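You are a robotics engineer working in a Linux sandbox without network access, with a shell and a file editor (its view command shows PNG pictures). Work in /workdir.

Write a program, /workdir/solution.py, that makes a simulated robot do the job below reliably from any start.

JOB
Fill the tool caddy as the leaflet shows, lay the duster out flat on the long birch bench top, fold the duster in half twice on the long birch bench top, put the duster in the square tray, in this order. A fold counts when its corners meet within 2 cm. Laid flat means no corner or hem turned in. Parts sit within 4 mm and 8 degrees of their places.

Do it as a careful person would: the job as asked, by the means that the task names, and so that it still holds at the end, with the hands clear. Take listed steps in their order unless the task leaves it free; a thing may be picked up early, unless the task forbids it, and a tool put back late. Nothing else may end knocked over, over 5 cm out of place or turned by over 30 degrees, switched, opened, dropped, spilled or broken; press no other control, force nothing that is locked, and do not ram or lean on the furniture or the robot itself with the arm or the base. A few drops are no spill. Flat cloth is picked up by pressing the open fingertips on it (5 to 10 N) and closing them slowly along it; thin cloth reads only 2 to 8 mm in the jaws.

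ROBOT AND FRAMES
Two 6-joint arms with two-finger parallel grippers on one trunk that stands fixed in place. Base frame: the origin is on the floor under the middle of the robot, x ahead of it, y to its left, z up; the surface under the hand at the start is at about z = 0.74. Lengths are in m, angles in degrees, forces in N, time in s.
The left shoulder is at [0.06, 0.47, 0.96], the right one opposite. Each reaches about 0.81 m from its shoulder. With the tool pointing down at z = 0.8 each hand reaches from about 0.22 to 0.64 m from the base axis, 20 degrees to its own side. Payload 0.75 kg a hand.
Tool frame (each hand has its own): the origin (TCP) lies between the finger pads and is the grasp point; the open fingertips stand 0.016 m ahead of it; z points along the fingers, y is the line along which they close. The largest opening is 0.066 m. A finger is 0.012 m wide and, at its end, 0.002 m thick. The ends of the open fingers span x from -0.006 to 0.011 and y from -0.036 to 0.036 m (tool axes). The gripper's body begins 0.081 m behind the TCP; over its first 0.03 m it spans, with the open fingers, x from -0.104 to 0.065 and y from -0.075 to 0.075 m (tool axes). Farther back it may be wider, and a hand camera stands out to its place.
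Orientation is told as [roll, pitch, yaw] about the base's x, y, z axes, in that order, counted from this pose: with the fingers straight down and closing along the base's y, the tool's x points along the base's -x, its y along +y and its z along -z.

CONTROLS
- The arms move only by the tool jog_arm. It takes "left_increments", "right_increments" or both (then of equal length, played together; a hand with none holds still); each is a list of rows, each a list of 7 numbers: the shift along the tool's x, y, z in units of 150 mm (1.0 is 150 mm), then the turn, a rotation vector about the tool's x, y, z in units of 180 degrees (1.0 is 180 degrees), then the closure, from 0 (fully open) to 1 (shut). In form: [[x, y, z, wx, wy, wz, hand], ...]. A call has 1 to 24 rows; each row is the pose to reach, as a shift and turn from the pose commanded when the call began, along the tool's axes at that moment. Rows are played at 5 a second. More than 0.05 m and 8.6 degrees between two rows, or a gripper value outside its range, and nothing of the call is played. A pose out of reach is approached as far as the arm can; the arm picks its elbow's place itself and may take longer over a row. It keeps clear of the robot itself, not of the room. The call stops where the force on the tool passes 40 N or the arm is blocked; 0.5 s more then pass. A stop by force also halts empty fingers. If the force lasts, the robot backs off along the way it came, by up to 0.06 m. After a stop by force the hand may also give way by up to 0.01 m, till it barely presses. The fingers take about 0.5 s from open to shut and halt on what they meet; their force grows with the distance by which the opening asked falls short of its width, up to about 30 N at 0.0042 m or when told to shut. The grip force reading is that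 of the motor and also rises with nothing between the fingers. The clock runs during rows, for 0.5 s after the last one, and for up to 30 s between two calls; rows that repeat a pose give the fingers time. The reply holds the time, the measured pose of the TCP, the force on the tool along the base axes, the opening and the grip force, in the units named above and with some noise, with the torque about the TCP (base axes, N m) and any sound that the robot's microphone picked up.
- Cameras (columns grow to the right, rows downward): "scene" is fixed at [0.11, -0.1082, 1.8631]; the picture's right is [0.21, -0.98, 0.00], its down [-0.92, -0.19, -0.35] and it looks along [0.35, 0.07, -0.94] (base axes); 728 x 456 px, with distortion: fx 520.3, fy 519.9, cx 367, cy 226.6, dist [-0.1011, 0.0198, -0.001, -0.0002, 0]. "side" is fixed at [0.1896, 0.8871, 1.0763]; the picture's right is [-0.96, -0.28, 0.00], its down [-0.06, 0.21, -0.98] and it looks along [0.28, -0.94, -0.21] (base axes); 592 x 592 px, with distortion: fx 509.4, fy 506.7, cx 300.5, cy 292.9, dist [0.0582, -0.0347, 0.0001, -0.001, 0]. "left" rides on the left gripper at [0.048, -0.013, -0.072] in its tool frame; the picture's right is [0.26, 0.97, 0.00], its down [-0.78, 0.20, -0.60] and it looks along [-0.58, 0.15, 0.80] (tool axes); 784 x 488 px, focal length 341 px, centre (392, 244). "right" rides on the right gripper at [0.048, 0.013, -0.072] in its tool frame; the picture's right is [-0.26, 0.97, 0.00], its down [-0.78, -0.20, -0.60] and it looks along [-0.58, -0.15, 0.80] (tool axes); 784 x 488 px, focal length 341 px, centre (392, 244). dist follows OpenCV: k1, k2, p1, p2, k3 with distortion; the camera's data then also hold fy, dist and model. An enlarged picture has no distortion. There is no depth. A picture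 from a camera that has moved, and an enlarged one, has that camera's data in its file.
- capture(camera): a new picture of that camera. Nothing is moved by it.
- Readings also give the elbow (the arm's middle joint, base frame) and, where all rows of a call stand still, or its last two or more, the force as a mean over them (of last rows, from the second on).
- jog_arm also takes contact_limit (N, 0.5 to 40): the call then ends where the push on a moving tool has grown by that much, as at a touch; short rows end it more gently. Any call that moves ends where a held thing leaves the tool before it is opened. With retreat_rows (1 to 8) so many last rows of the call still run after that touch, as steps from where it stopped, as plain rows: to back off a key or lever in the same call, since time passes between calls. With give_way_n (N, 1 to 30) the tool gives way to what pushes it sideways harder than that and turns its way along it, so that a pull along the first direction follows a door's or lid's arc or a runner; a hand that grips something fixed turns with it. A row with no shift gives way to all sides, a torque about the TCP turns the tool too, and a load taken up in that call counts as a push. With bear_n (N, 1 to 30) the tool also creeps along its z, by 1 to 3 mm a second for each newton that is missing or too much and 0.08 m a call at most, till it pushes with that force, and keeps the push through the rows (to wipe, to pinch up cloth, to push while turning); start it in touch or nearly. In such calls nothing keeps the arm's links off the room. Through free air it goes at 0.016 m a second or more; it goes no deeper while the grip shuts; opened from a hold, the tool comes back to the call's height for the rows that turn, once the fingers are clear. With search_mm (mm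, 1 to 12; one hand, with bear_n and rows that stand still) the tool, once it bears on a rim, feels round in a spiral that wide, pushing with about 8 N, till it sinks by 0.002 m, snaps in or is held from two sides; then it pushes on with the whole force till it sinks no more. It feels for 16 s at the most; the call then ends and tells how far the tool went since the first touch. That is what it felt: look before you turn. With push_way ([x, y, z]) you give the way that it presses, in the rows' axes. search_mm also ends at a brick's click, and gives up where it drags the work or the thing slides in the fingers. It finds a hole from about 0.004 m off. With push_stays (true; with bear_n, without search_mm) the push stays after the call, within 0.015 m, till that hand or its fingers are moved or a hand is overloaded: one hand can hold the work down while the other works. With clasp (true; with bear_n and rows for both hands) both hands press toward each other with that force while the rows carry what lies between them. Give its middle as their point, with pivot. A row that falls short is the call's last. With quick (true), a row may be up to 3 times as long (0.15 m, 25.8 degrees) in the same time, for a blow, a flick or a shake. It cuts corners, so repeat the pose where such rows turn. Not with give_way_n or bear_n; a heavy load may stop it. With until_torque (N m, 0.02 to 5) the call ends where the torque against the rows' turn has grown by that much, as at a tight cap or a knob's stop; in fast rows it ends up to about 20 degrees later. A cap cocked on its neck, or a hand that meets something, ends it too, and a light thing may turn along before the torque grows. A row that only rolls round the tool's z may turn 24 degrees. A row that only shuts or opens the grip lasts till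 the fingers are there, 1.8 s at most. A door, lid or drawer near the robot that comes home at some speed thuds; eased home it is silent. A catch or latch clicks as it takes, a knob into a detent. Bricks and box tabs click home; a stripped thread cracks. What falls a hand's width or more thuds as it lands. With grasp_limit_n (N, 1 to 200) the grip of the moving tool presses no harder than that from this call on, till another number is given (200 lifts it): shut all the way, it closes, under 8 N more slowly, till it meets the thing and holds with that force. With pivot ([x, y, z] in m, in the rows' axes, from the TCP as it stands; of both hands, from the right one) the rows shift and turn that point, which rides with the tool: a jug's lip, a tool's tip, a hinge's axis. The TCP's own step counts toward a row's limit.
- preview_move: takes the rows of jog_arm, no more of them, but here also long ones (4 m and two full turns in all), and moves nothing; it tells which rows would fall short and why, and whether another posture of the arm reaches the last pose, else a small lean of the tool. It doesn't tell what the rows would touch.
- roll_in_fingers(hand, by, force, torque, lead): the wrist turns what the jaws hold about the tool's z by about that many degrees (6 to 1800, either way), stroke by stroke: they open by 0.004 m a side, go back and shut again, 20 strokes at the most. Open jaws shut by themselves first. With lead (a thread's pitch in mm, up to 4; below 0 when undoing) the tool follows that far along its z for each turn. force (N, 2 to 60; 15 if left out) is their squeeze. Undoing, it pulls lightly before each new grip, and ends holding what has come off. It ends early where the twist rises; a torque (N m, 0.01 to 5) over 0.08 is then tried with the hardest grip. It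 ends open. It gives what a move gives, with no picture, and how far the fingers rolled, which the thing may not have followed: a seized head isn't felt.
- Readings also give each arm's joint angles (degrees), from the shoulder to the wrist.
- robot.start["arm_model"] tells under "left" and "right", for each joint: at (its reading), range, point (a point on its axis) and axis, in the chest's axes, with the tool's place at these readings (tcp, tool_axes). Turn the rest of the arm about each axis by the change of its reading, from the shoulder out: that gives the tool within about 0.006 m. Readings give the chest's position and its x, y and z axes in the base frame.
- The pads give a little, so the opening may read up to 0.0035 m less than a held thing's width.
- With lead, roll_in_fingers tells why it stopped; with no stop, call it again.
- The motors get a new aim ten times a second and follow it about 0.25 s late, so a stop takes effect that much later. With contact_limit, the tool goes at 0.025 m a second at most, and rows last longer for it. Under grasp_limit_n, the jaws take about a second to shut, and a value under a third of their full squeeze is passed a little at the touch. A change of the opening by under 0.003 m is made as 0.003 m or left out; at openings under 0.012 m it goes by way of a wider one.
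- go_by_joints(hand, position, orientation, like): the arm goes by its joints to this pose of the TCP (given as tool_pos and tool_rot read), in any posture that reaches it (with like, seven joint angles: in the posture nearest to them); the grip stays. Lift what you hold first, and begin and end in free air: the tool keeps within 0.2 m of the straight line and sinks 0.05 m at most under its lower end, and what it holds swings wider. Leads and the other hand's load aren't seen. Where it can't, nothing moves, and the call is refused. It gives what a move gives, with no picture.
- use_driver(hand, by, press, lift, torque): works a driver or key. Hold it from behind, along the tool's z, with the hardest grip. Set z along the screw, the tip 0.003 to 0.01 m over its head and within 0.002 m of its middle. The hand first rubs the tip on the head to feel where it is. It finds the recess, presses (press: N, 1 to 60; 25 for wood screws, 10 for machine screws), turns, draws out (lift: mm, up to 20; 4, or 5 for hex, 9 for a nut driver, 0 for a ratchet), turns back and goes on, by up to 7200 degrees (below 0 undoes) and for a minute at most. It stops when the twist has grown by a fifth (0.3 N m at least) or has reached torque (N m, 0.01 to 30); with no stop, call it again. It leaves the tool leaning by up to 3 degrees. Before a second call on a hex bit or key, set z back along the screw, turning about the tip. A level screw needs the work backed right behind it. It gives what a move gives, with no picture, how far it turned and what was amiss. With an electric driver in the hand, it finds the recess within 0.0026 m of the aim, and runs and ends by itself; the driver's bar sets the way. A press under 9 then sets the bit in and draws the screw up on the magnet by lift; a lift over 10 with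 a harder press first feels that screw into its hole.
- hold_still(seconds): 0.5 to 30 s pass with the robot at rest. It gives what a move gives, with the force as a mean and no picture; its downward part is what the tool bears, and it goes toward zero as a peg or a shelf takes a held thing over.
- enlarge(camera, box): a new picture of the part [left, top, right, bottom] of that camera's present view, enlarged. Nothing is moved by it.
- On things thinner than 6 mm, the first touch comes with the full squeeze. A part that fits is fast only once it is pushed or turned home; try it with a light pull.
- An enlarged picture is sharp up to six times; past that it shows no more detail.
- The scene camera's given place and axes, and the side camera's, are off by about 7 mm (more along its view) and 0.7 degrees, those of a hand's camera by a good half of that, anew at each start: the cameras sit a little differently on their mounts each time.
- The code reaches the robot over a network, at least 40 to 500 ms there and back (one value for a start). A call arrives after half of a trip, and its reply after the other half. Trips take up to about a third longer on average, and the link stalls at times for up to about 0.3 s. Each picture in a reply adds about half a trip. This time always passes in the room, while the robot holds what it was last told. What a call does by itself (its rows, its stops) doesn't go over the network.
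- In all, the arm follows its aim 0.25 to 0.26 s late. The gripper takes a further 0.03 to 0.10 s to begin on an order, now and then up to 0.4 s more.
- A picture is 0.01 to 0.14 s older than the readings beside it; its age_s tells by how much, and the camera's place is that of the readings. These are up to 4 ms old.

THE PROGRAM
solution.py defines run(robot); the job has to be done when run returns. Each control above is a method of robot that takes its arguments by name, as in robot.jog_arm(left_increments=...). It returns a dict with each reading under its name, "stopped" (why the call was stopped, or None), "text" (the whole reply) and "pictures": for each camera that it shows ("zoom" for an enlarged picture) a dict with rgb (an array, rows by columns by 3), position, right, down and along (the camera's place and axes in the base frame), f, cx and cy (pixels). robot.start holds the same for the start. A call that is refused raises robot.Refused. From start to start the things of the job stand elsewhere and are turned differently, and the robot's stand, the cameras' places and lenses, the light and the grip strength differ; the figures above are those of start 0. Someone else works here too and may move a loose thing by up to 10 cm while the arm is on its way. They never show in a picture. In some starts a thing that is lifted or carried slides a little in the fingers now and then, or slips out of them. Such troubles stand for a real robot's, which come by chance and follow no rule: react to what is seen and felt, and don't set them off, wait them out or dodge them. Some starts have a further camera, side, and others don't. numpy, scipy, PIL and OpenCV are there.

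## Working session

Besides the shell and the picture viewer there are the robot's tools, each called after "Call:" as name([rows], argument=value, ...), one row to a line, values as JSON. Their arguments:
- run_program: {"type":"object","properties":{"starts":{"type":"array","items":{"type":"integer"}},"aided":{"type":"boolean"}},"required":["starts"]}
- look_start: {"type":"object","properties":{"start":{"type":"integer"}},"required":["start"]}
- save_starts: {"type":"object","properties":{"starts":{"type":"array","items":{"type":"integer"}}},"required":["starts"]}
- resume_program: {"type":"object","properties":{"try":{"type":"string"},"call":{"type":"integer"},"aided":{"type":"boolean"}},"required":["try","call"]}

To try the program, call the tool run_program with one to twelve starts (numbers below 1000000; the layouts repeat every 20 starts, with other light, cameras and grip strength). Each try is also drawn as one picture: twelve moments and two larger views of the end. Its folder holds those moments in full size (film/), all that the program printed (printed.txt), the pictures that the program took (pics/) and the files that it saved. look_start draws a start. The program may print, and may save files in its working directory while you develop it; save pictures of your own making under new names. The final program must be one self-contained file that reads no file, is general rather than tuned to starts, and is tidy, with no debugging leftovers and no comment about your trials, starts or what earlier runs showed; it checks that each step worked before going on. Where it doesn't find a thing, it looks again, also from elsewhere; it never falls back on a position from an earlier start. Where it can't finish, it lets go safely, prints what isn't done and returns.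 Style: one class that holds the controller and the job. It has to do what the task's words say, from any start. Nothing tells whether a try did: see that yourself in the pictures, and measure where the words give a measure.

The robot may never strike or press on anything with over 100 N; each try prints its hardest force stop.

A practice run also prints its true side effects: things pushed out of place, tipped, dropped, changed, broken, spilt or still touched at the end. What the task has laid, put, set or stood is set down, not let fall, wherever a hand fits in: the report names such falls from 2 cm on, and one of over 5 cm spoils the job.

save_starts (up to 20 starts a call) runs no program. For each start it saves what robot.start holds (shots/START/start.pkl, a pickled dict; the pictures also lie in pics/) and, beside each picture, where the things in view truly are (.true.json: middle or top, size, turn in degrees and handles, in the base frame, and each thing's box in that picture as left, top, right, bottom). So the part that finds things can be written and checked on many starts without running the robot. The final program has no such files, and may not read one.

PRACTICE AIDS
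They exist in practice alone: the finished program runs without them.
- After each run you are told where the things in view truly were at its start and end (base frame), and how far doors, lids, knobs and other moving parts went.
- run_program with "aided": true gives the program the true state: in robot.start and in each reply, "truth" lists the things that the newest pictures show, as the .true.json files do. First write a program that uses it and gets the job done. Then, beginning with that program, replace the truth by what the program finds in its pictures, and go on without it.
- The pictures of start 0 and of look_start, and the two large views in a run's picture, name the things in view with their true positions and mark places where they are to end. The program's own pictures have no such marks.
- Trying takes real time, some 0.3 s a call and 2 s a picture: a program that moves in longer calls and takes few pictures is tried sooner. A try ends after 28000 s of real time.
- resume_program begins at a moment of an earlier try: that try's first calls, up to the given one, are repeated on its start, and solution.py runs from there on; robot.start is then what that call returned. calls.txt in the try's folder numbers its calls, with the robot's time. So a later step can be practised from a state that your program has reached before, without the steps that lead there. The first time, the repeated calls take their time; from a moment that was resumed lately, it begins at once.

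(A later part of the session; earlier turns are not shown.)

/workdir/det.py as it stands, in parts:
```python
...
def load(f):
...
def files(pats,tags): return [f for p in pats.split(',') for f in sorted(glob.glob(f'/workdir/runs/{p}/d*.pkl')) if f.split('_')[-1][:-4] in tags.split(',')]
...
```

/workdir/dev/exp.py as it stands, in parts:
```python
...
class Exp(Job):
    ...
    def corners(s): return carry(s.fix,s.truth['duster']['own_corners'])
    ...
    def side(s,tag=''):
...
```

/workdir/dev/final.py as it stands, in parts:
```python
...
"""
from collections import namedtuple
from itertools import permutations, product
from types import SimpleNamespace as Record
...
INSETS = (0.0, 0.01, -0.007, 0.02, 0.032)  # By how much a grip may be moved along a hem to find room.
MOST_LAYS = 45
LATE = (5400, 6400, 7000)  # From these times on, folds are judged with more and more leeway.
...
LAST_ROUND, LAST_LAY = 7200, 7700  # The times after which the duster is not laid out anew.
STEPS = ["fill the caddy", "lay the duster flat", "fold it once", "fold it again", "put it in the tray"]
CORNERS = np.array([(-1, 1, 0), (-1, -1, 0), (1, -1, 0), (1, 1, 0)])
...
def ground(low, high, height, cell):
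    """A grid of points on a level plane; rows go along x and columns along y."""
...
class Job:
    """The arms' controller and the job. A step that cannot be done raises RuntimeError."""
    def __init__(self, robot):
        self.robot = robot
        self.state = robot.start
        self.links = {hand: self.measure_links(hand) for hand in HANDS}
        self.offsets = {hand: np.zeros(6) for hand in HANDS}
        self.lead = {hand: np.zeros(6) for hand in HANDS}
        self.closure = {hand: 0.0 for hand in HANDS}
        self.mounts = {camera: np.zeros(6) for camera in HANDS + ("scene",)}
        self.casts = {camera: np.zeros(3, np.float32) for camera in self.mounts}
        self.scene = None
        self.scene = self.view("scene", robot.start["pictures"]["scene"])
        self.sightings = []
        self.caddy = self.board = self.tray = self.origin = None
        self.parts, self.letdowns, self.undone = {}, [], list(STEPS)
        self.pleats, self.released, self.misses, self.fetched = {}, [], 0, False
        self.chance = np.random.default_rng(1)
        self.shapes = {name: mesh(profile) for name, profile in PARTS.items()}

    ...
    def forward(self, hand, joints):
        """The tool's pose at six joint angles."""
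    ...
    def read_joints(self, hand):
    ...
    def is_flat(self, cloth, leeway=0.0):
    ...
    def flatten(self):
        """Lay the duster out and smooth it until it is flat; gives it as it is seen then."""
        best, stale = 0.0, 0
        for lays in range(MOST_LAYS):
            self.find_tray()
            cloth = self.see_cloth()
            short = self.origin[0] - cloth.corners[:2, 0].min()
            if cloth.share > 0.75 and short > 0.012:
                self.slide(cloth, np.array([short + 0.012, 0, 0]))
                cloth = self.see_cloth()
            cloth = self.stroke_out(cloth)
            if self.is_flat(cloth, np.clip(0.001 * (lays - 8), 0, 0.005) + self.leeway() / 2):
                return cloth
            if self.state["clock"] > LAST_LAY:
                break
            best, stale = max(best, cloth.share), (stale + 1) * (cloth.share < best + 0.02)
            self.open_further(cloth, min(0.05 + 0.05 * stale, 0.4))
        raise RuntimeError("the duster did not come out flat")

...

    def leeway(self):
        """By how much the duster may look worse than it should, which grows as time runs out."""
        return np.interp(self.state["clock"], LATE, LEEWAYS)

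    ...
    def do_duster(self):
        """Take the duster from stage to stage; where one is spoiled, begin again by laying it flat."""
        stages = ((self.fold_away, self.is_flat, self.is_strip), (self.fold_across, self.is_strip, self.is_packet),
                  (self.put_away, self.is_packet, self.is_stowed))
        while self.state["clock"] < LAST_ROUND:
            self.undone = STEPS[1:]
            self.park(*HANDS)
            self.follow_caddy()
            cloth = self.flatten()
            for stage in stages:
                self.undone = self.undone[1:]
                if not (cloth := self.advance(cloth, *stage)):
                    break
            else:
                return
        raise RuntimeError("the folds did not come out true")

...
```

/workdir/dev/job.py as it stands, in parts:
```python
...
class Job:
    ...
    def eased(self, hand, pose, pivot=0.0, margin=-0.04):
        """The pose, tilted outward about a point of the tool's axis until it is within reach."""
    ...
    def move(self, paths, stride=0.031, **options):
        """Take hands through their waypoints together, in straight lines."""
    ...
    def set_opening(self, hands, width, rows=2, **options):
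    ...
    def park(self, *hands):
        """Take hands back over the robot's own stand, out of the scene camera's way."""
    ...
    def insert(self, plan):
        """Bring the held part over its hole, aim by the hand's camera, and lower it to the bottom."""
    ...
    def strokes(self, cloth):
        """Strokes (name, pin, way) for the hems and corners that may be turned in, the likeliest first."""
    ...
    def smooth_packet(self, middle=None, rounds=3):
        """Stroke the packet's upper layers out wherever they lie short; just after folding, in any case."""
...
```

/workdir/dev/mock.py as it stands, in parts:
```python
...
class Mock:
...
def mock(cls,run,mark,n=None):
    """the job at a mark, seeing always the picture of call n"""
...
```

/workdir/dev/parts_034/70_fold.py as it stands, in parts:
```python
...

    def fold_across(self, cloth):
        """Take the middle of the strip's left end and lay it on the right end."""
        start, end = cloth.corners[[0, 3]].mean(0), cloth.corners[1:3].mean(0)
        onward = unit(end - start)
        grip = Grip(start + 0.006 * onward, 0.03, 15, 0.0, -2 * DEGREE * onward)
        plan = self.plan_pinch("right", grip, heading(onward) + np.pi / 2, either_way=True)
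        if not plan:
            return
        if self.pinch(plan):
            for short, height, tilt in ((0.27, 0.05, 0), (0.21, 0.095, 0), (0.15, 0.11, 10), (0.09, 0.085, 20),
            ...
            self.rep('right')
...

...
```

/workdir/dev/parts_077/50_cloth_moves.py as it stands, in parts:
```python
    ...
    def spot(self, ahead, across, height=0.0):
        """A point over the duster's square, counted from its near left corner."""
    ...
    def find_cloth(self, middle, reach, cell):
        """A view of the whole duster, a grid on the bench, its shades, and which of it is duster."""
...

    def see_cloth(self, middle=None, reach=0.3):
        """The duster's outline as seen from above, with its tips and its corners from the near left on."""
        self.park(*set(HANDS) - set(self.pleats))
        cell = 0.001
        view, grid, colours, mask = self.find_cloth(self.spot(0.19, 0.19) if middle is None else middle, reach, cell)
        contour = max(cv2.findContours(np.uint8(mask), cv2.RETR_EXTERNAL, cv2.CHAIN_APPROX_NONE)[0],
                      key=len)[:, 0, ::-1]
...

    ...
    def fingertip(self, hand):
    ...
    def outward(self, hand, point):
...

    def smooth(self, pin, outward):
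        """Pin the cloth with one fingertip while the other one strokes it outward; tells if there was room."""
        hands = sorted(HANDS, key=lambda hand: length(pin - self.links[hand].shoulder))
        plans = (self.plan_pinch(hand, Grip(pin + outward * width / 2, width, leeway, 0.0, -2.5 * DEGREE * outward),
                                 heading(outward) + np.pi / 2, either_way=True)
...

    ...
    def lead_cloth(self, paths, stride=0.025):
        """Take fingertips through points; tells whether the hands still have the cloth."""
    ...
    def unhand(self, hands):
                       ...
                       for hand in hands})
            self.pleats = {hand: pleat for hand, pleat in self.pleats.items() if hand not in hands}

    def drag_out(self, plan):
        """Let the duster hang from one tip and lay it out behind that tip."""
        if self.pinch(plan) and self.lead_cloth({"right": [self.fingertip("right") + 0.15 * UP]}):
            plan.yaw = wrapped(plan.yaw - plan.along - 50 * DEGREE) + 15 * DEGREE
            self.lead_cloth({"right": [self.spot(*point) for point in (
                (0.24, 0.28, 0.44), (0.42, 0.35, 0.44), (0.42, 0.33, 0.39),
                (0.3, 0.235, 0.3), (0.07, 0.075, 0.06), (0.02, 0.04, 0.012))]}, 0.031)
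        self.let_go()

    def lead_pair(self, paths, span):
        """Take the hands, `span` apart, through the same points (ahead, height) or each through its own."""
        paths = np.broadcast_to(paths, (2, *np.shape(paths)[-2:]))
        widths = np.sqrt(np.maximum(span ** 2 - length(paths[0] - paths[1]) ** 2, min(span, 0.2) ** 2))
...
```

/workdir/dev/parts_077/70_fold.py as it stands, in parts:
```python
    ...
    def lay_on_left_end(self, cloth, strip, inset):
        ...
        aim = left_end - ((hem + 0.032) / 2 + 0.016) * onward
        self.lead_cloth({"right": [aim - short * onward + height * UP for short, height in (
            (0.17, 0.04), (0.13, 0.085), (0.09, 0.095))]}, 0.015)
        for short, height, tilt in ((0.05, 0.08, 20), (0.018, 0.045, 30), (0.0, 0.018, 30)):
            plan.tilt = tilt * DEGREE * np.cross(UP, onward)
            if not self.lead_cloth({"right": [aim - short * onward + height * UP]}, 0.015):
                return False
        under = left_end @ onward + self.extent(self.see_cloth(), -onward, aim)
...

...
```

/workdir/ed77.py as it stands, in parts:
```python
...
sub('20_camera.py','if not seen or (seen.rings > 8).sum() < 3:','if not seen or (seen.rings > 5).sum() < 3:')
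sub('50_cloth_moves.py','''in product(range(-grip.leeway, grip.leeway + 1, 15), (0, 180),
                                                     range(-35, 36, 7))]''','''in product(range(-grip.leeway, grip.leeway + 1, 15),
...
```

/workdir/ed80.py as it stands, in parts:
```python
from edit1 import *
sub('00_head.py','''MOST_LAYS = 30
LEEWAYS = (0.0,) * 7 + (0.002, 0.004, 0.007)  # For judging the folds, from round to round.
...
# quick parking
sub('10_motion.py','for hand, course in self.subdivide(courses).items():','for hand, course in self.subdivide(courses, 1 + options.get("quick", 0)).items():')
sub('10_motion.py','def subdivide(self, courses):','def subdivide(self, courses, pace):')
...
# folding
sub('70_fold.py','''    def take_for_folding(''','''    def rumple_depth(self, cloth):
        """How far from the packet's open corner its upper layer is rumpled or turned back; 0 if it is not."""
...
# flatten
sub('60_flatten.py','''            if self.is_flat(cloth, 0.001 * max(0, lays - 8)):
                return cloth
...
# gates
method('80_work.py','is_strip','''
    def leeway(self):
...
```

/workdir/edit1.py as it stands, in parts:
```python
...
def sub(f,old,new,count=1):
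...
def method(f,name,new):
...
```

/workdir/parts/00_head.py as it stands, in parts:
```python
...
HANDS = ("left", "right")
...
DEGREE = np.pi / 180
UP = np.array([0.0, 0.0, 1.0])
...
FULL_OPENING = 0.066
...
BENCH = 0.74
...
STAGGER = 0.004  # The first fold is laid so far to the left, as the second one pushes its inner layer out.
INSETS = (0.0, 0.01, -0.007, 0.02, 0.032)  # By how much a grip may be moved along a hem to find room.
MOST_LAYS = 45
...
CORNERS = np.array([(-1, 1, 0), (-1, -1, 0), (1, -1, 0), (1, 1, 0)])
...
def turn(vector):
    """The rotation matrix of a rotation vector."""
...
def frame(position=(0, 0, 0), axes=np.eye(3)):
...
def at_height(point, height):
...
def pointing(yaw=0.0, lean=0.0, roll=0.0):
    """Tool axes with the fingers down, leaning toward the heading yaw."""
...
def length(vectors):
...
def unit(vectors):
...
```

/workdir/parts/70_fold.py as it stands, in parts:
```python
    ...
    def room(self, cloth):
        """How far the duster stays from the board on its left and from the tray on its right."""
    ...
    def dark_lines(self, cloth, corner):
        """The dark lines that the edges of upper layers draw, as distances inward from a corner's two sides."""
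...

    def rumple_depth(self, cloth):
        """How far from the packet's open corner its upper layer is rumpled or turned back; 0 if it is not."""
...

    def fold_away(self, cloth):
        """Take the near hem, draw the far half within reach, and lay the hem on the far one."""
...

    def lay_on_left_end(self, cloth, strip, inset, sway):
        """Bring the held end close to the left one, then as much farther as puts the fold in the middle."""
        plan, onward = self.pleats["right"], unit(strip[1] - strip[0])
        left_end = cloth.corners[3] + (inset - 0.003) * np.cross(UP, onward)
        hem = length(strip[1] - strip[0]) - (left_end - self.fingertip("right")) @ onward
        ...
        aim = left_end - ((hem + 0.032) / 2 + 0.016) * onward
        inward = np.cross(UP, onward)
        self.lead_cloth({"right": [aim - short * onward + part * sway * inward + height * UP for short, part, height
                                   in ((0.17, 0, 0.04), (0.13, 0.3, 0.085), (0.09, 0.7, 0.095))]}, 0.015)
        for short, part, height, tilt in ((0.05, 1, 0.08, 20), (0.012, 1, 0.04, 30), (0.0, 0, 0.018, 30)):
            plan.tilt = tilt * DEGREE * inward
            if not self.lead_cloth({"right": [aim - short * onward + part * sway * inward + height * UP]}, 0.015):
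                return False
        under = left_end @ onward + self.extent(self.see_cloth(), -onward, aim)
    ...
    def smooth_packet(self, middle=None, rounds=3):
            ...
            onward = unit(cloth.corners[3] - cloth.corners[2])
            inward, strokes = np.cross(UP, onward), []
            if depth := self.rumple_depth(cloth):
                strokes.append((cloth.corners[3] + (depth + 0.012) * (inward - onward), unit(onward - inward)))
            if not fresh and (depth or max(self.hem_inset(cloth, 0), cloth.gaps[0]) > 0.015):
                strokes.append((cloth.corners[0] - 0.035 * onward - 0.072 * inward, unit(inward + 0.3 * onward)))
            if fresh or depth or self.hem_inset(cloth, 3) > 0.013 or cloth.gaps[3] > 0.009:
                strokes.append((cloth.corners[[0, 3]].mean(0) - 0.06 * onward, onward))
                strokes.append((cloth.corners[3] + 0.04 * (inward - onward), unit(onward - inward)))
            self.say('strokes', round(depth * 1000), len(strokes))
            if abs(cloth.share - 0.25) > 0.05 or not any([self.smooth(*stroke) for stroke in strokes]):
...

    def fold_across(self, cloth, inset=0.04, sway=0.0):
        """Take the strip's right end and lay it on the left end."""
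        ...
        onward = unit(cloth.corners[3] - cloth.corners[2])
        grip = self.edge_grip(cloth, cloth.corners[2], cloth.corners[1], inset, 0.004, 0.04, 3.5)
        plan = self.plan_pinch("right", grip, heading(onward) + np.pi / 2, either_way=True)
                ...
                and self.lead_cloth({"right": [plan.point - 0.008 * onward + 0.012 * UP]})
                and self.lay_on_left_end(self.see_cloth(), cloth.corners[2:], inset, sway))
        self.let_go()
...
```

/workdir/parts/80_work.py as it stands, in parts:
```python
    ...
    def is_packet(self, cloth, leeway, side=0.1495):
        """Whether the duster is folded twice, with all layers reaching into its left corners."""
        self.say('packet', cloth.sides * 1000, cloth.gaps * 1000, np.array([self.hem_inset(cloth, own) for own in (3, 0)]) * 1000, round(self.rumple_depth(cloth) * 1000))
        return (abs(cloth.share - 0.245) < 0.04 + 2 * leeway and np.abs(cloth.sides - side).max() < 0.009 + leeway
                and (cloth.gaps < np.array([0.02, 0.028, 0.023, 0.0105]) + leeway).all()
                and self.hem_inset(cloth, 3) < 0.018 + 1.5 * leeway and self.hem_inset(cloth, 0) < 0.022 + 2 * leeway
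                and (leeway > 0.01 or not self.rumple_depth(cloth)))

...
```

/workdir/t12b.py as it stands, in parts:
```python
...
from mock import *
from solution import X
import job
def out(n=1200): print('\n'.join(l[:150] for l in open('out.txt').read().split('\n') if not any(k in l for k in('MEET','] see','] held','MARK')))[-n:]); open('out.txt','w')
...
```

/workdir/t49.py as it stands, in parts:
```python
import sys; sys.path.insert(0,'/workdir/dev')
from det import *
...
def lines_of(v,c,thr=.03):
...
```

```bash
cd /workdir; rm -rf dev/parts_080; cp -r parts dev/parts_080; cat > ed81.py <<'EOF'
from edit1 import *
F='70_fold.py'
sub(F,"def lay_on_left_end(self, cloth, strip, inset, sway):","def lay_on_left_end(self, cloth, strip):")
sub(F,"cloth.corners[3] + (inset - 0.003) * np.cross(UP, onward)","cloth.corners[3] + (END_GRIP - 0.003) * np.cross(UP, onward)")
sub(F,'''        inward = np.cross(UP, onward)
        self.lead_cloth({"right": [aim - short * onward + part * sway * inward + height * UP for short, part, height
                                   in ((0.17, 0, 0.04), (0.13, 0.3, 0.085), (0.09, 0.7, 0.095))]}, 0.015)
        for short, part, height, tilt in ((0.05, 1, 0.08, 20), (0.012, 1, 0.04, 30), (0.0, 0, 0.018, 30)):
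            plan.tilt = tilt * DEGREE * inward
            if not self.lead_cloth({"right": [aim - short * onward + part * sway * inward + height * UP]}, 0.015):
''','''        self.lead_cloth({"right": [aim - short * onward + height * UP
                                   for short, height in ((0.17, 0.04), (0.13, 0.085), (0.09, 0.095))]}, 0.015)
        for short, height, tilt in ((0.05, 0.08, 20), (0.012, 0.04, 30), (0.0, 0.018, 30)):
            plan.tilt = tilt * DEGREE * np.cross(UP, onward)
            if not self.lead_cloth({"right": [aim - short * onward + height * UP]}, 0.015):
''')
sub(F,"def fold_across(self, cloth, inset=0.04, sway=0.0):","def fold_across(self, cloth):")
sub(F,"cloth.corners[1], inset, 0.004, 0.04, 3.5)","cloth.corners[1], END_GRIP, 0.004, 0.04, 3.5)")
sub(F,"cloth.corners[2:], inset, sway))","cloth.corners[2:]))")
sub('00_head.py',"INSETS = (0.0,","END_GRIP = 0.05  # The strip's end is taken so far from its open side.\nINSETS = (0.0,")
method(F,'rumple_depth','''
    def rumples(self, cloth):
        """The points of the dark lines that a rumpled or turned-back layer draws on the packet, if any."""
        insets = self.dark_lines(cloth, 3)
        inner = (insets.min(1) > 0.03) & (insets < (0.12, 0.11)).all(1)
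        return cloth.lines[inner & (inner.sum() > 60)]

    def rumple_strokes(self, cloth):
        """Strokes from behind the packet's rumples, out toward the left corner that is nearer to them."""
        points = self.rumples(cloth)
        if not len(points):
            return []
        own = min((0, 3), key=lambda own: length(cloth.corners[own] - points.mean(0)))
        way = turn(cloth.yaw * UP) @ unit(CORNERS[own] * ((0.85, 0.5, 0) if own == 0 else 1))
        behind = points[points @ way <= np.percentile(points @ way, 15)].mean(0)
        return [(behind + ahead * way, way) for ahead in (-0.014, 0.026)[:1 + (own == 0)]]
''')
sub(F,'''            inward, strokes = np.cross(UP, onward), []
            if depth := self.rumple_depth(cloth):
                strokes.append((cloth.corners[3] + (depth + 0.012) * (inward - onward), unit(onward - inward)))
            if not fresh and (depth or max(''','''            inward, strokes = np.cross(UP, onward), self.rumple_strokes(cloth)
            rumpled = bool(strokes)
            if not fresh and (rumpled or max(''')
sub(F,"if fresh or depth or self.hem_inset","if fresh or rumpled or self.hem_inset")
sub(F,"self.say('strokes', round(depth * 1000), len(strokes))","self.say('strokes', rumpled, len(strokes))")
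W='80_work.py'
sub(W,", round(self.rumple_depth(cloth) * 1000))",", len(self.rumples(cloth)))")
sub(W,"not self.rumple_depth(cloth))","not len(self.rumples(cloth)))")
C='50_cloth_moves.py'
sub(C,'''    def see_cloth(self, middle=None, reach=0.3):
        """The duster's outline as seen from above, with its tips and its corners from the near left on."""
        self.park(*set(HANDS) - set(self.pleats))
        cell = 0.001
        view, grid, colours, mask = self.find_cloth(self.spot(0.19, 0.19) if middle is None else middle, reach, cell)
''','''    def see_cloth(self, middle=None):
        """The duster's outline as seen from above, with its tips and its corners from the near left on."""
        middle, cell = self.spot(0.19, 0.19) if middle is None else middle, 0.001
        for left in (2, 1, 0):
            self.park(*set(HANDS) - set(self.pleats))
            view, grid, colours, mask = self.find_cloth(middle, 0.3, cell)
            nearest = grid[mask][grid[mask][:, 0].argmin()]
            if self.pleats or nearest[0] > self.origin[0] - 0.135 or not left:
                break
            self.shake_off(min(HANDS, key=lambda hand: length(self.fingertip(hand) - nearest)))
''')
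sub(C,'''            self.pleats = {hand: pleat for hand, pleat in self.pleats.items() if hand not in hands}
''','''            self.pleats = {hand: pleat for hand, pleat in self.pleats.items() if hand not in hands}
            self.closure.update(dict.fromkeys(hands, 0.0))

    def shake_off(self, hand):
        """Lay down a duster that has caught on an open hand, and work the fingers free of it."""
        points = [self.spot(*point) for point in ((0.0, 0.12, 0.34), (0.24, 0.15, 0.3), (0.14, 0.15, 0.04))]
        poses = [self.eased(hand, frame(point, pointing(self.outward(hand, point)))) for point in points]
        self.say('SHAKE', hand)
        self.move({hand: poses})
        for width in (FULL_OPENING, 0.004, FULL_OPENING):
            self.set_opening([hand], width, 4)
        self.smooth(at_height(points[-1], BENCH), np.array([-1.0, 0.0, 0.0]), hand)
        self.released = []
''')
sub(C,'''    def smooth(self, pin, outward):
        """Pin the cloth with one fingertip while the other one strokes it outward; tells if there was room."""
        hands = sorted(HANDS, key=lambda hand: length(pin - self.links[hand].shoulder))
''','''    def smooth(self, pin, outward, *hands):
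        """Pin the cloth with one fingertip while the other one strokes it outward; tells if there was room."""
        hands = sorted(hands or HANDS, key=lambda hand: length(pin - self.links[hand].shoulder))
''')
EOF
python ed81.py; grep -n "see_cloth(.*,\|rumple_depth" parts/*.py | grep -v "def see_cloth" | cut -c1-160; python build.py
cat > t56.py <<'EOF'
import sys; sys.path.insert(0,'/workdir/dev')
from t49 import *
rows=[]
for f in files(sys.argv[1],sys.argv[2]):
    tag,v,c,C=load(f)
    if abs(c.share-.25)>.045 or tag=='fold_away': continue
    e=length(C[:,None]-C).max()*1000
    L=lines_of(v,c); A=turn(c.yaw*UP); ins=((c.corners[[3,0]]-L[:,None])@A*CORNERS[[3,0]])[...,:2]
    i=(ins.min(-1)*(ins.max(-1)<.04)).max(0,initial=0)*1000
    I=ins[:,0]; n=((I.min(1)>.03)&(I.max(1)<.11)).sum(); n2=((I.min(1)>.03)&(I<(.12,.11)).all(1)).sum()
    rows.append((tag,e,f"{f.split('runs/')[1].replace('_start',' ')[1:12]} {tag[:8]} e {e:.0f} s {' '.join('%.0f'%x for x in c.sides*1000)} g {' '.join('%.0f'%x for x in c.gaps*1000)} in {i[0]:.0f} {i[1]:.0f} n {n} {n2}"))
for r in sorted(rows):
    if r[1]<32: print(r[2])
EOF
sed -n '/def files/,/^def load/p' dev/det.py det.py 2>/dev/null | head; for r in 076 077 080; do python t56.py $r across,away; done
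```

```text
parts/70_fold.py:138:            cloth = self.see_cloth(); self.meet('raw1'); self.detail(cloth, 'raw1')
parts/70_fold.py:145:            cloth = self.see_cloth(); self.meet('pre1'); self.detail(cloth, 'pre1')
parts/70_fold.py:162:        under = left_end @ onward + self.extent(self.see_cloth(), -onward, aim)
parts/70_fold.py:173:            cloth = self.see_cloth(middle); self.meet('raw2' if fresh else 'pre2'); self.detail(cloth, 'raw2' if fresh else 'pre2')
parts/70_fold.py:194:                and self.lay_on_left_end(self.see_cloth(), cloth.corners[2:]))
parts/80_work.py:34:            cloth = self.see_cloth(self.tray[:3, 3] if step == self.put_away else None)
1973 lines 1930 final; 0 over 120
def files(pats,tags): return [f for p in pats.split(',') for f in sorted(glob.glob(f'/workdir/runs/{p}/d*.pkl')) if f.split('_')[-1][:-4] in tags.split(',')]
def rect(v,mid,half,cell,z=.745):
    g=ground(mid[:2]-half,mid[:2]+half,z,cell)[::-1,::-1]
    return g,np.ascontiguousarray(np.nan_to_num(sample(v.rgb.astype(np.float32),project(v,g))).astype(np.uint8))
def sheet(ims,cols):
    h=max(i.shape[0] for i in ims); w=max(i.shape[1] for i in ims); M=np.zeros((-(-len(ims)//cols)*h,cols*w,3),np.uint8)
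    for i,im in enumerate(ims): M[i//cols*h:,i%cols*w:][:im.shape[0],:im.shape[1]]=im
    os.path.exists("/workdir/v/a.png") and os.remove("/workdir/v/a.png")
    cv2.imwrite('/workdir/v/a.png',M[:,:,::-1])
def pix(v,g,p):
```

```bash
cd /workdir; python t56.py '076*,077*,080*' across,away
```

```text
77 181/d471 fold_acr e 12 s 153 152 150 152 g 7 4 3 5 in 5 14 n 0 0
80 42/d542_ fold_acr e 13 s 153 154 154 151 g 13 5 4 6 in 9 11 n 0 0
77 155/d683 fold_acr e 14 s 154 152 152 152 g 5 4 5 6 in 9 2 n 0 0
80 54/d582_ fold_acr e 16 s 151 153 154 155 g 3 5 5 9 in 14 39 n 300 406
76 189/d361 fold_acr e 17 s 152 151 147 147 g 5 3 4 6 in 5 3 n 0 0
80 50/d495_ fold_acr e 17 s 150 153 153 155 g 14 4 3 6 in 10 14 n 0 4
77 156/d422 fold_acr e 17 s 151 154 157 152 g 4 5 5 3 in 19 11 n 0 0
76 198/d408 fold_acr e 18 s 153 152 150 154 g 11 3 2 3 in 6 9 n 0 0
76 184/d468 fold_acr e 18 s 147 154 152 153 g 8 6 3 7 in 15 30 n 258 259
77 159/d526 fold_acr e 18 s 152 152 157 152 g 4 4 4 5 in 14 15 n 0 0
80 56/d506_ fold_acr e 19 s 143 159 158 164 g 11 5 5 7 in 9 36 n 215 282
80 46/d444_ fold_acr e 19 s 154 152 153 158 g 8 4 4 8 in 19 13 n 0 0
77 188/d726 fold_acr e 20 s 153 157 164 158 g 14 7 6 8 in 21 25 n 95 95
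80 52/d501_ fold_acr e 21 s 151 155 150 158 g 3 4 4 11 in 18 15 n 0 0
76 182/d437 fold_acr e 21 s 156 152 162 152 g 20 6 6 6 in 18 17 n 46 84
76 187/d499 fold_acr e 23 s 164 155 153 166 g 29 6 6 6 in 5 27 n 47 47
76 180/d481 fold_acr e 26 s 152 152 169 151 g 12 8 5 8 in 26 19 n 0 3
80 52/d837_ fold_acr e 27 s 145 156 147 163 g 8 7 4 5 in 8 29 n 0 29
80 55/d726_ fold_acr e 27 s 153 156 151 153 g 4 7 8 6 in 23 32 n 6 6
77 194/d787 fold_acr e 27 s 151 152 152 150 g 10 7 5 11 in 9 16 n 0 0
80 44/d418_ fold_acr e 30 s 152 151 154 160 g 4 4 5 8 in 13 16 n 0 0
77 149/d610 fold_acr e 30 s 152 150 151 149 g 6 3 4 4 in 12 3 n 0 0
77 158/d590 fold_acr e 32 s 160 154 157 150 g 15 4 3 19 in 31 23 n 16 16
80 42/d559_ put_away e 8 s 150 145 153 145 g 6 2 4 7 in 6 2 n 0 0
76 198/d425 put_away e 12 s 144 144 151 149 g 9 2 5 4 in 4 5 n 0 0
80 50/d512_ put_away e 14 s 149 141 151 138 g 6 2 5 6 in 9 7 n 0 0
77 152/d656 put_away e 16 s 142 144 152 149 g 10 3 3 6 in 21 6 n 0 0
77 181/d486 put_away e 16 s 143 145 146 144 g 9 3 4 2 in 8 11 n 0 0
77 149/d625 put_away e 17 s 143 149 151 154 g 4 2 5 6 in 13 5 n 0 0
76 189/d378 put_away e 18 s 145 147 153 150 g 5 1 4 9 in 5 3 n 0 0
77 155/d698 put_away e 18 s 143 148 147 152 g 5 5 4 3 in 11 4 n 0 0
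76 184/d483 put_away e 19 s 139 145 149 146 g 6 4 3 4 in 16 24 n 281 285
80 52/d526_ put_away e 21 s 149 151 152 153 g 5 2 5 9 in 18 6 n 0 0
77 156/d436 put_away e 23 s 147 143 156 146 g 6 2 2 3 in 22 18 n 0 0
77 159/d541 put_away e 25 s 147 137 154 145 g 8 7 6 8 in 23 21 n 0 0
80 44/d444_ put_away e 25 s 144 147 149 152 g 5 3 4 6 in 16 11 n 0 0
80 46/d469_ put_away e 26 s 147 143 153 145 g 7 2 2 7 in 22 11 n 0 0
80 52/d864_ put_away e 27 s 148 144 152 142 g 11 6 3 10 in 15 14 n 86 86
```

```bash
cd /workdir; python - <<'EOF'
import glob,re,collections
R=collections.defaultdict(list)
for f in sorted(glob.glob('runs/0[67][0-9]_start*/out.txt')+glob.glob('runs/080_start*/out.txt')):
    m=re.findall(r'^\[(\d+) (\d+)s (\d+)r\]',open(f).read(),re.M)
    if len(m)>3:
        a,b=m[0],m[-1]
        if int(b[2])-int(a[2])>300: R[f[5:8]].append(((int(b[1])-int(a[1]))/(int(b[2])-int(a[2])),int(b[2])))
for k,v in R.items(): print(k,len(v),' '.join('%.2f'%x[0] for x in sorted(v)),max(x[1] for x in v))
EOF
sed -i 's/self.hem_inset(cloth, 3) < 0.018 + 1.5/self.hem_inset(cloth, 3) < 0.016 + 1.5/' parts/80_work.py; grep -n "0.016 + 1.5" parts/80_work.py
cat > dev/stub_81.py <<'EOF'
import sys,os; sys.path.insert(0,'/workdir/dev')
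from exp import *
class X(Exp):
    pass
EOF
python build.py; sed -i 's/from solution import X/from stub_81 import X/' t12b.py
cat >> t12b.py <<'EOF'
print('--- shake')
j=mock(X,'080_start59','it664',706); print(j.shown.n); j.see_cloth(); out(900)
for h in HANDS:
    j=mock(X,'080_start59','it664'); j.park(*HANDS); j.shake_off(h); print(h,j.fingertip(h)-j.origin,j.robot.n); j.park(*HANDS)
print('--- rumple')
for run,n in (('080_start54',582),('080_start56',506),('077_start188',726)):
    j=mock(X,run,'caddy'); j.shown=j.pics[max(k for k in j.pics if k<=n)]; c=j.see_cloth(); j.rub=lambda h,p,w:print(' rub',h,(p[0][:3,3]-c.corners[0])*1000,(p[-1][:3,3]-p[0][:3,3])*2000); print(run,c.share); j.smooth_packet(None,1)
EOF
mkdir -p /tmp/m; cd /tmp/m; python /workdir/t12b.py 2>&1 | tail -75
```

```text
070 12 0.54 0.55 0.55 0.57 0.58 0.58 0.58 0.58 0.59 0.59 0.60 0.64 2472
071 12 0.38 0.39 0.42 0.42 0.43 0.45 0.45 0.46 0.47 0.48 0.48 0.76 2983
072 11 0.40 0.41 0.42 0.43 0.43 0.44 0.45 0.46 0.46 0.48 0.48 3485
073 12 0.12 0.12 0.57 0.60 0.61 0.61 0.62 0.63 0.66 0.69 0.70 0.71 3501
074 1 0.28 362
076 12 0.46 0.47 0.47 0.49 0.51 0.52 0.52 0.55 0.56 0.57 0.76 0.82 2989
077 12 0.47 0.50 0.51 0.51 0.52 0.52 0.53 0.56 0.57 0.57 0.58 0.66 3277
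080 12 0.44 0.46 0.48 0.52 0.54 0.54 0.54 0.55 0.55 0.56 0.57 0.58 3598
23:                and self.hem_inset(cloth, 3) < 0.016 + 1.5 * leeway and self.hem_inset(cloth, 0) < 0.022 + 2 * leeway
1973 lines 1930 final; 0 over 120
```

```bash
cd /workdir; cat > ed82.py <<'EOF'
from edit1 import *
H='00_head.py'
sub(H,'from collections import namedtuple\n','import time\nfrom collections import namedtuple\n')
s=open('parts/'+H).read(); a=s.index('MOST_LAYS = 45'); b=s.index('STEPS = [')
open('parts/'+H,'w').write(s[:a]+'''MOST_LAYS = 80
PATIENCE = 15400  # Seconds of real time after which the duster is not laid out anew.
LATE = (0.76, 0.88, 0.96)  # From these shares of that time on, folds are judged with more and more leeway.
LEEWAYS = (0.0, 0.004, 0.02)
'''+s[b:])
sub('10_motion.py','        self.state = robot.start\n','        self.state, self.began = robot.start, time.time()\n')
W='80_work.py'
sub(W,'''    def leeway(self):''','''    def spent(self):
        return (time.time() - self.began) / PATIENCE

    def leeway(self):''')
sub(W,'np.interp(self.state["clock"], LATE, LEEWAYS)','np.interp(self.spent(), LATE, LEEWAYS)')
sub(W,'while self.state["clock"] < LAST_ROUND:','while self.spent() < LATE[-1]:')
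sub('60_flatten.py','if self.state["clock"] > LAST_LAY:','if self.spent() > 1:')
EOF
python ed82.py; python build.py; grep -n "LAST_\|clock" dev/final.py; cd /tmp/m; python /workdir/t12b.py > /tmp/m/log.txt 2>&1; echo rc $?; tail -c 6500 /tmp/m/log.txt
```

```text
1977 lines 1934 final; 0 over 120
215:    """The facets of a part, and each facet's four borders, which run anticlockwise round it."""
rc 137bash: 16904 Killed                     python /workdir/t12b.py > /tmp/m/log.txt 2>&1
```

```bash
cd /tmp/m; free -m; ps aux --sort=-rss | head -4 | cut -c1-150; python -u /workdir/t12b.py > /tmp/m/log.txt 2>&1; echo rc $?; tail -c 6500 /tmp/m/log.txt
```

```text
               total        used        free      shared  buff/cache   available
Mem:            3984         264        3804          13          78        3719
Swap:              0           0           0
USER       PID %CPU %MEM    VSZ   RSS TTY      STAT START   TIME COMMAND
root         1  0.6  0.3  67212 15384 ?        S<Ll Dec25   7:08 /process_api --firecracker-init --addr 0.0.0.0:2024 --max-ws-buffer-size 32768 --bloc
agent    16926  0.0  0.1   7112  4224 ?        R    16:53   0:00 ps aux --sort=-rss
rc 137
[1 4s 1r] FETCH 1.3
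[8 32s 1r] pinch left corner 2 25 lean 14/-15 w 1.8
[8 32s 1r] pinch right corner 3 62 lean 2/0 w 1.8
[9 35s 1r] draw [54.6  8.8] [121.6  60.4]
[10 38s 1r] draw [139.7  51. ] [121.6  60.4]
[11 40s 1r] draw [224.8  93.3] [121.6  60.4]
[12 43s 1r] draw [309.9 135.6] [121.6  60.4]
[16 60s 2r] SMOOTH 3 3

True True
[1 4s 0r] hem sides [286.7 295.1] [[22, 16], [13, 300], [308, 309], [308, 19]]
[8 33s 0r] pinch left corner 2 38 lean 21/0 w 1.8
[8 33s 0r] pinch right corner 3 37 lean 2/0 w 1.8
[9 34s 0r] hems [-9.1 -2. ]
[10 38s 1r] draw [100. 100.] [163.3 162.9]
[11 41s 1r] draw [238.8 238.4] [163.3 162.9]
[12 41s 1r] draw [377.6 376.9] [163.3 162.9]
[13 42s 1r] draw [516.4 515.3] [163.3 162.9]
[15 54s 1r] under [296.6 299.7] drift [-5. -5.] adv [18. 18.]
[16 57s 1r] fold1 l tip [297.  36.   6.] corner [ 12. -20.  -5.] r tip [305. 270.   4.] corner [ 6. 39. -3.]
[16 57s 1r] under2 [296.6 299.7]

[361, 375, 376, 392, 393, 410, 411, 430, 431, 448, 449, 450, 451, 452, 458, 466, 467, 476, 477, 478, 479, 480, 492, 493, 494, 495, 496, 508, 509, 529, 530, 541, 542]
[19 69s 2r] strip [295.8 144.8 293.2 150. ] [3.3 8.7 2.9 4.3] [ 3.7 10.1]

[19 69s 2r] room 31 42 [ 0.  -5.6 -0. ] 1
[24 79s 2r] pinch right corner 3 93 lean 3/-180 w 1.8
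[25 79s 2r] hem 8 293
[29 86s 2r] under 293 adv 23
[30 87s 2r] fold2 r tip [102.  18.  17.] corner [-80.  -4. -16.]
[30 87s 2r] under2 292.7303682776704
[33 91s 2r] strokes False 2

None
r] pinch right corner 3 132 lean 0/-180 w 1.8
[55 133s 5r] strokes False 0
[55 133s 5r] packet [150.2 152.9 151.4 151.2] [4.9 3.4 4.9 4. ] [9.2 7.2] 0
[60 142s 5r] pinch right corner 3 132 lean 0/-180 w 1.8
[66 154s 5r] strokes False 0
[66 154s 5r] packet [150.2 152.9 151.4 151.2] [4.9 3.4 4.9 4. ] [9.2 7.2] 0
[71 163s 5r] pinch right corner 3 132 lean 0/-180 w 1.8
[77 175s 6r] strokes False 0
[77 175s 6r] packet [150.2 152.9 151.4 151.2] [4.9 3.4 4.9 4. ] [9.2 7.2] 0
[77 175s 6r] FAIL put_away

the duster did not come out flat
[1 4s 0r] SLIDE 57
[8 24s 1r] SMOOTH 1 2
[12 34s 1r] SMOOTH 0 3
[17 46s 1r] SMOOTH 1 1
[18 49s 3r] SPREAD 1.8 0.8 0.0
[25 75s 3r] pinch left corner 0 41 lean 35/-30 w 1.8
[25 75s 3r] pinch right corner 1 31 lean 35/45 w 1.8
[32 97s 3r] hems [112.2 108.2] -1 0.266 True
[33 99s 3r] draw [-2.2  1.8] [88.6 70.9]
[34 101s 4r] draw [59.8 51.4] [88.6 70.9]
[35 104s 4r] draw [121.8 101. ] [88.6 70.9]
[36 106s 4r] draw [183.8 150.6] [88.6 70.9]

0.08415583310176784 False
[1 4s 0r] strip [301.  141.8 297.4 149.1] [3.6 2.3 6.5 8.4] [7.6 9.2]
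[1 4s 0r] BAND 84

rub right [ 95.4 -61.   16. ] [-53.4  31.4   0. ]
rub right [ 60.9 -40.7  16. ] [-53.4  31.4   0. ]
rub right [ 76.2 -56.7  16. ] [-1.2 61.9  0. ]
rub right [110.6 -35.5  14.9] [42.8 25.8  0. ]
rub right [ 95.4 -61.   16. ] [-53.4  31.4   0. ]
rub right [ 60.9 -40.7  16. ] [-53.4  31.4   0. ]
rub right [ 71.4 -33.2  16. ] [-59.7  16.6   0. ]
rub right [ 76.2 -56.7  16. ] [-1.2 61.9  0. ]
rub right [110.6 -35.5  14.9] [42.8 25.8  0. ]
rub right [ 95.4 -61.   16. ] [-53.4  31.4   0. ]
rub right [ 60.9 -40.7  16. ] [-53.4  31.4   0. ]
rub right [ 71.4 -33.2  16. ] [-59.7  16.6   0. ]
rub right [ 76.2 -56.7  16. ] [-1.2 61.9  0. ]
rub right [110.6 -35.5  14.9] [42.8 25.8  0. ]
[1 4s 0r] strokes True 4
[1 4s 1r] strokes True 5
[1 4s 1r] strokes True 5

[[[-10.  152. ]
  [ 56.  117. ]
  [ 56.   19. ]]

 [[-10.  152. ]
  [ 60.  117. ]
  [115.3  19. ]]]

--- shake
bash: 16929 Killed                     python -u /workdir/t12b.py > /tmp/m/log.txt 2>&1
```

```bash
cd /workdir; cat > t57.py <<'EOF'
import sys; sys.path.insert(0,'/workdir/dev'); sys.path.insert(0,'/workdir')
from mock import *
import final
_,d=pickle.load(open('/workdir/runs/080_start59/it664.pkl','rb'))
j=final.Job(Mock(19,None)); vars(j).update({k:v for k,v in d.items() if k!='chance'}); j.lead={h:np.zeros(6) for h in HANDS}; j.pleats={}
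import glob
print(sorted(glob.glob('/workdir/runs/080_start59/pics/70*'))[:8])
def show(n):
    f=sorted(glob.glob(f'/workdir/runs/080_start59/pics/{n}_*.png'))[0]; return f
for h in HANDS:
    j.park(*HANDS); n=j.robot.n; path=[]; old=j.robot.jog_arm
    def jog(**kw): r=old(**kw); path.append(((j.forward(h,j.read_joints(h))[:3,3]-j.origin)*1000).round().tolist()); return r
    j.robot.jog_arm=jog; t=j.state['clock']; j.shake_off(h); j.robot.jog_arm=old; print(h,path,j.state['clock']-t); j.park(*HANDS)
# a duster that hangs at the right hand at the first look only
grid=final.ground(j.origin[:2]-(.4,.5),j.origin[:2]+(.4,.1),.743,.001); looks=[]
def find(m,r,c):
    looks.append(1); lo=-.3 if len(looks)==1 else 0
    mask=(grid[...,0]>j.origin[0]+lo)&(grid[...,0]<j.origin[0]+lo+.29)&(abs(grid[...,1]-j.origin[1]+.17)<.145)
    return None,grid,np.ones(grid.shape,np.float32),mask
j.find_cloth=find; j.shake_off=lambda h:print('shake',h); c=j.see_cloth(); print(len(looks),c.share,j.is_flat(c),j.leeway(),j.spent())
EOF
cd /tmp/m; timeout 100 python -u /workdir/t57.py; cd /workdir; python - <<'EOF'
import ast,collections,re
s=open('/workdir/dev/final.py').read(); t=ast.parse(s)
cls=[n for n in t.body if isinstance(n,ast.ClassDef)]; print([c.name for c in cls])
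names=[f.name for f in cls[0].body if isinstance(f,ast.FunctionDef)]; print('dups',[n for n,c in collections.Counter(names).items() if c>1])
attrs={n.attr for n in ast.walk(t) if isinstance(n,ast.Attribute) and getattr(n.value,'id','')=='self'}
stored={n.attr for n in ast.walk(t) if isinstance(n,ast.Attribute) and getattr(n.value,'id','')=='self' and isinstance(n.ctx,ast.Store)}
print('undefined',attrs-stored-set(names)); print('unused methods',[n for n in names if n not in attrs and n!='__init__'])
top=[x.id for n in t.body if isinstance(n,ast.Assign) for tt in n.targets for x in ast.walk(tt) if isinstance(x,ast.Name)]+[n.name for n in t.body if isinstance(n,ast.FunctionDef)]
loads=collections.Counter(n.id for n in ast.walk(t) if isinstance(n,ast.Name) and isinstance(n.ctx,ast.Load)); print('unused top',[n for n in top if not loads[n]])
import builtins
stores={n.id for n in ast.walk(t) if isinstance(n,ast.Name) and not isinstance(n.ctx,ast.Load)}|{a.arg for a in ast.walk(t) if isinstance(a,ast.arg)}|{n.name for n in ast.walk(t) if isinstance(n,(ast.FunctionDef,ast.ClassDef))}|{(a.asname or a.name) for n in ast.walk(t) if isinstance(n,(ast.Import,ast.ImportFrom)) for a in n.names}
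print('unknown names',[n for n in loads if n not in stores and not hasattr(builtins,n)])
print([l.strip() for l in s.split('\n') if re.search(r'truth|open\(|print\(|start [0-9]|trial|run [0-9]',l)])
print([l.strip()[:110] for l in s.split('\n') if '#' in l])
EOF
```

```text
['/workdir/runs/080_start59/pics/700_zoom.json', '/workdir/runs/080_start59/pics/700_zoom.png', '/workdir/runs/080_start59/pics/705_zoom.json', '/workdir/runs/080_start59/pics/705_zoom.png', '/workdir/runs/080_start59/pics/706_zoom.json', '/workdir/runs/080_start59/pics/706_zoom.png', '/workdir/runs/080_start59/pics/707_zoom.json', '/workdir/runs/080_start59/pics/707_zoom.png']
left [[-192.0, 237.0, 300.0], [225.0, -133.0, 277.0], [147.0, -149.0, 41.0], [147.0, -149.0, 41.0], [147.0, -149.0, 41.0]] 9.200000000000003
right [[-191.0, -202.0, 298.0], [151.0, -150.0, 65.0], [139.0, -149.0, 37.0], [139.0, -149.0, 37.0], [139.0, -149.0, 37.0], [139.0, -149.0, 37.0], [141.0, -153.0, 28.0], [109.0, -148.0, 19.0]] 16.400000000000006
shake right
2 0.9344444444444446 True 0.0 3.32150056764677e-05
['Job']
dups []
undefined set()
unused methods ['work']
unused top ['run']
unknown names ['trouble']
['trials = self.chance.multivariate_normal(best, spread, 64)', 'poses = pivot @ np.array([nudge(trial * doubt) for trial in trials]) @ inside', 'scores = self.match(view, name, poses, blur) - 0.002 * length(trials) ** 2', 'steps = trials[np.argsort(-scores)[:10]] - best', 'print(f"Stopped: {trouble}. Not done: {\', \'.join(self.undone)}.")', 'print("The caddy is filled, and the duster lies folded twice in the tray.")', 'print("Not made sure of: that the folds\' corners meet within 2 cm.")']
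['# The robot.', '# The bench and the things on it.', "# The caddy's holes as the leaflet shows them from above, and the coloured rings round them.", "# The parts, in the leaflet's order. Each is a profile of (height, half width, material up to there).", '# Materials: their tint, how pale it may look, and the range of their brightness (see shades).', 'STAGGER = 0.004  # The first fold is laid so far to the left, as the second one pushes its inner layer out.', "END_GRIP = 0.05  # The strip's end is taken so far from its open side.", 'INSETS = (0.0, 0.01, -0.007, 0.02, 0.032)  # By how much a grip may be moved along a hem to find room.', 'PATIENCE = 15400  # Seconds of real time after which the duster is not laid out anew.', 'LATE = (0.76, 0.88, 0.96)  # From these shares of that time on, folds are judged with more and more leeway.', '# A place to pinch cloth: the opening, the degrees that the pleat may be off, how sure it is to be a', '# corner, the slope by which the fingertip on that side is to stand lower than the other, the way', '# toward the fingertip that is to stand still while the jaws close, and the berth to give the tray.', '# ---- Kinematics ----', '# ---- Motion ----', '# ---- Cameras and calibration ----', 'if span > 0.003:  # The caps of parts that are in may fill the wider spans.', 'if self.tray is not None:  # The duster may hide a tray that was seen before.', '# ---- Seeing the parts ----', '# ---- Filling the caddy ----', "return part  # The duster may hide a lying part from the hand's camera.", '# ---- Seeing and handling cloth ----', "# Only a duster that lies broadly on the bench may be drawn as far as the bench's edge.", "# The far hem should stay bare, but the fold must not hang far over the bench's edge.", '# ---- Laying the duster flat ----', '#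 ---- Folding the duster and putting it away ----', '# ---- The job ----', 'if cloth.share < 0.56:  # The corners that folds have made are of no use for laying the duster out.']
/workdir/dev/final.py:1181: RuntimeWarning: divide by zero encountered in scalar divide
  trust=square * min(1.0, 0.04 / cloth.light[near].std()))
```

```bash
cd /workdir; df -h /workdir /tmp | cat; du -sh runs | cat; du -sh runs/080_start59 runs/080_start59/pics runs/080_start59/film; ls runs/080_start59/pics | wc -l; ls -l --time-style=full-iso dev/stub_80.py runs/080_start59/film.png runs/080_start5[0-6]/film.png runs/080_start59/cal.pkl| cut -c30-; python build.py final; head -12 solution.py
```

```text
Filesystem      Size  Used Avail Use% Mounted on
/dev/vda        252G   32G   50G  39% /
/dev/vda        252G   32G   50G  39% /
30G	runs
239M	runs/080_start59
298
914 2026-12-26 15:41:00.743804193 +0000 dev/stub_80.py
542 1970-01-01 00:00:00.000000000 +0000 runs/080_start50/film.png
988 1970-01-01 00:00:00.000000000 +0000 runs/080_start52/film.png
806 1970-01-01 00:00:00.000000000 +0000 runs/080_start54/film.png
960 1970-01-01 00:00:00.000000000 +0000 runs/080_start55/film.png
826 1970-01-01 00:00:00.000000000 +0000 runs/080_start56/film.png
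949 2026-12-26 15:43:45.641632744 +0000 runs/080_start59/cal.pkl
927 1970-01-01 00:00:00.000000000 +0000 runs/080_start59/film.png
1977 lines 1934 final; 0 over 120
"""Fill the tool caddy, then flatten the duster, fold it twice and put it in the tray.

Lengths are in metres, angles in radians unless a name says otherwise, and poses are
4 x 4 matrices in the base frame.
"""
import time
from collections import namedtuple
from itertools import permutations, product
from types import SimpleNamespace as Record

import cv2
import numpy as np
```

```bash
cd /workdir; sed -i 's/^PATIENCE = 15400/PATIENCE = 14700/' parts/00_head.py; python build.py final; cp solution.py dev/solution_081.py; python -c "import solution; print(solution.PATIENCE)"; md5sum solution.py
```

```text
1977 lines 1934 final; 0 over 120
14700
c9a7fc7dbb8cfb9407ccc89cad3960a6  solution.py
```

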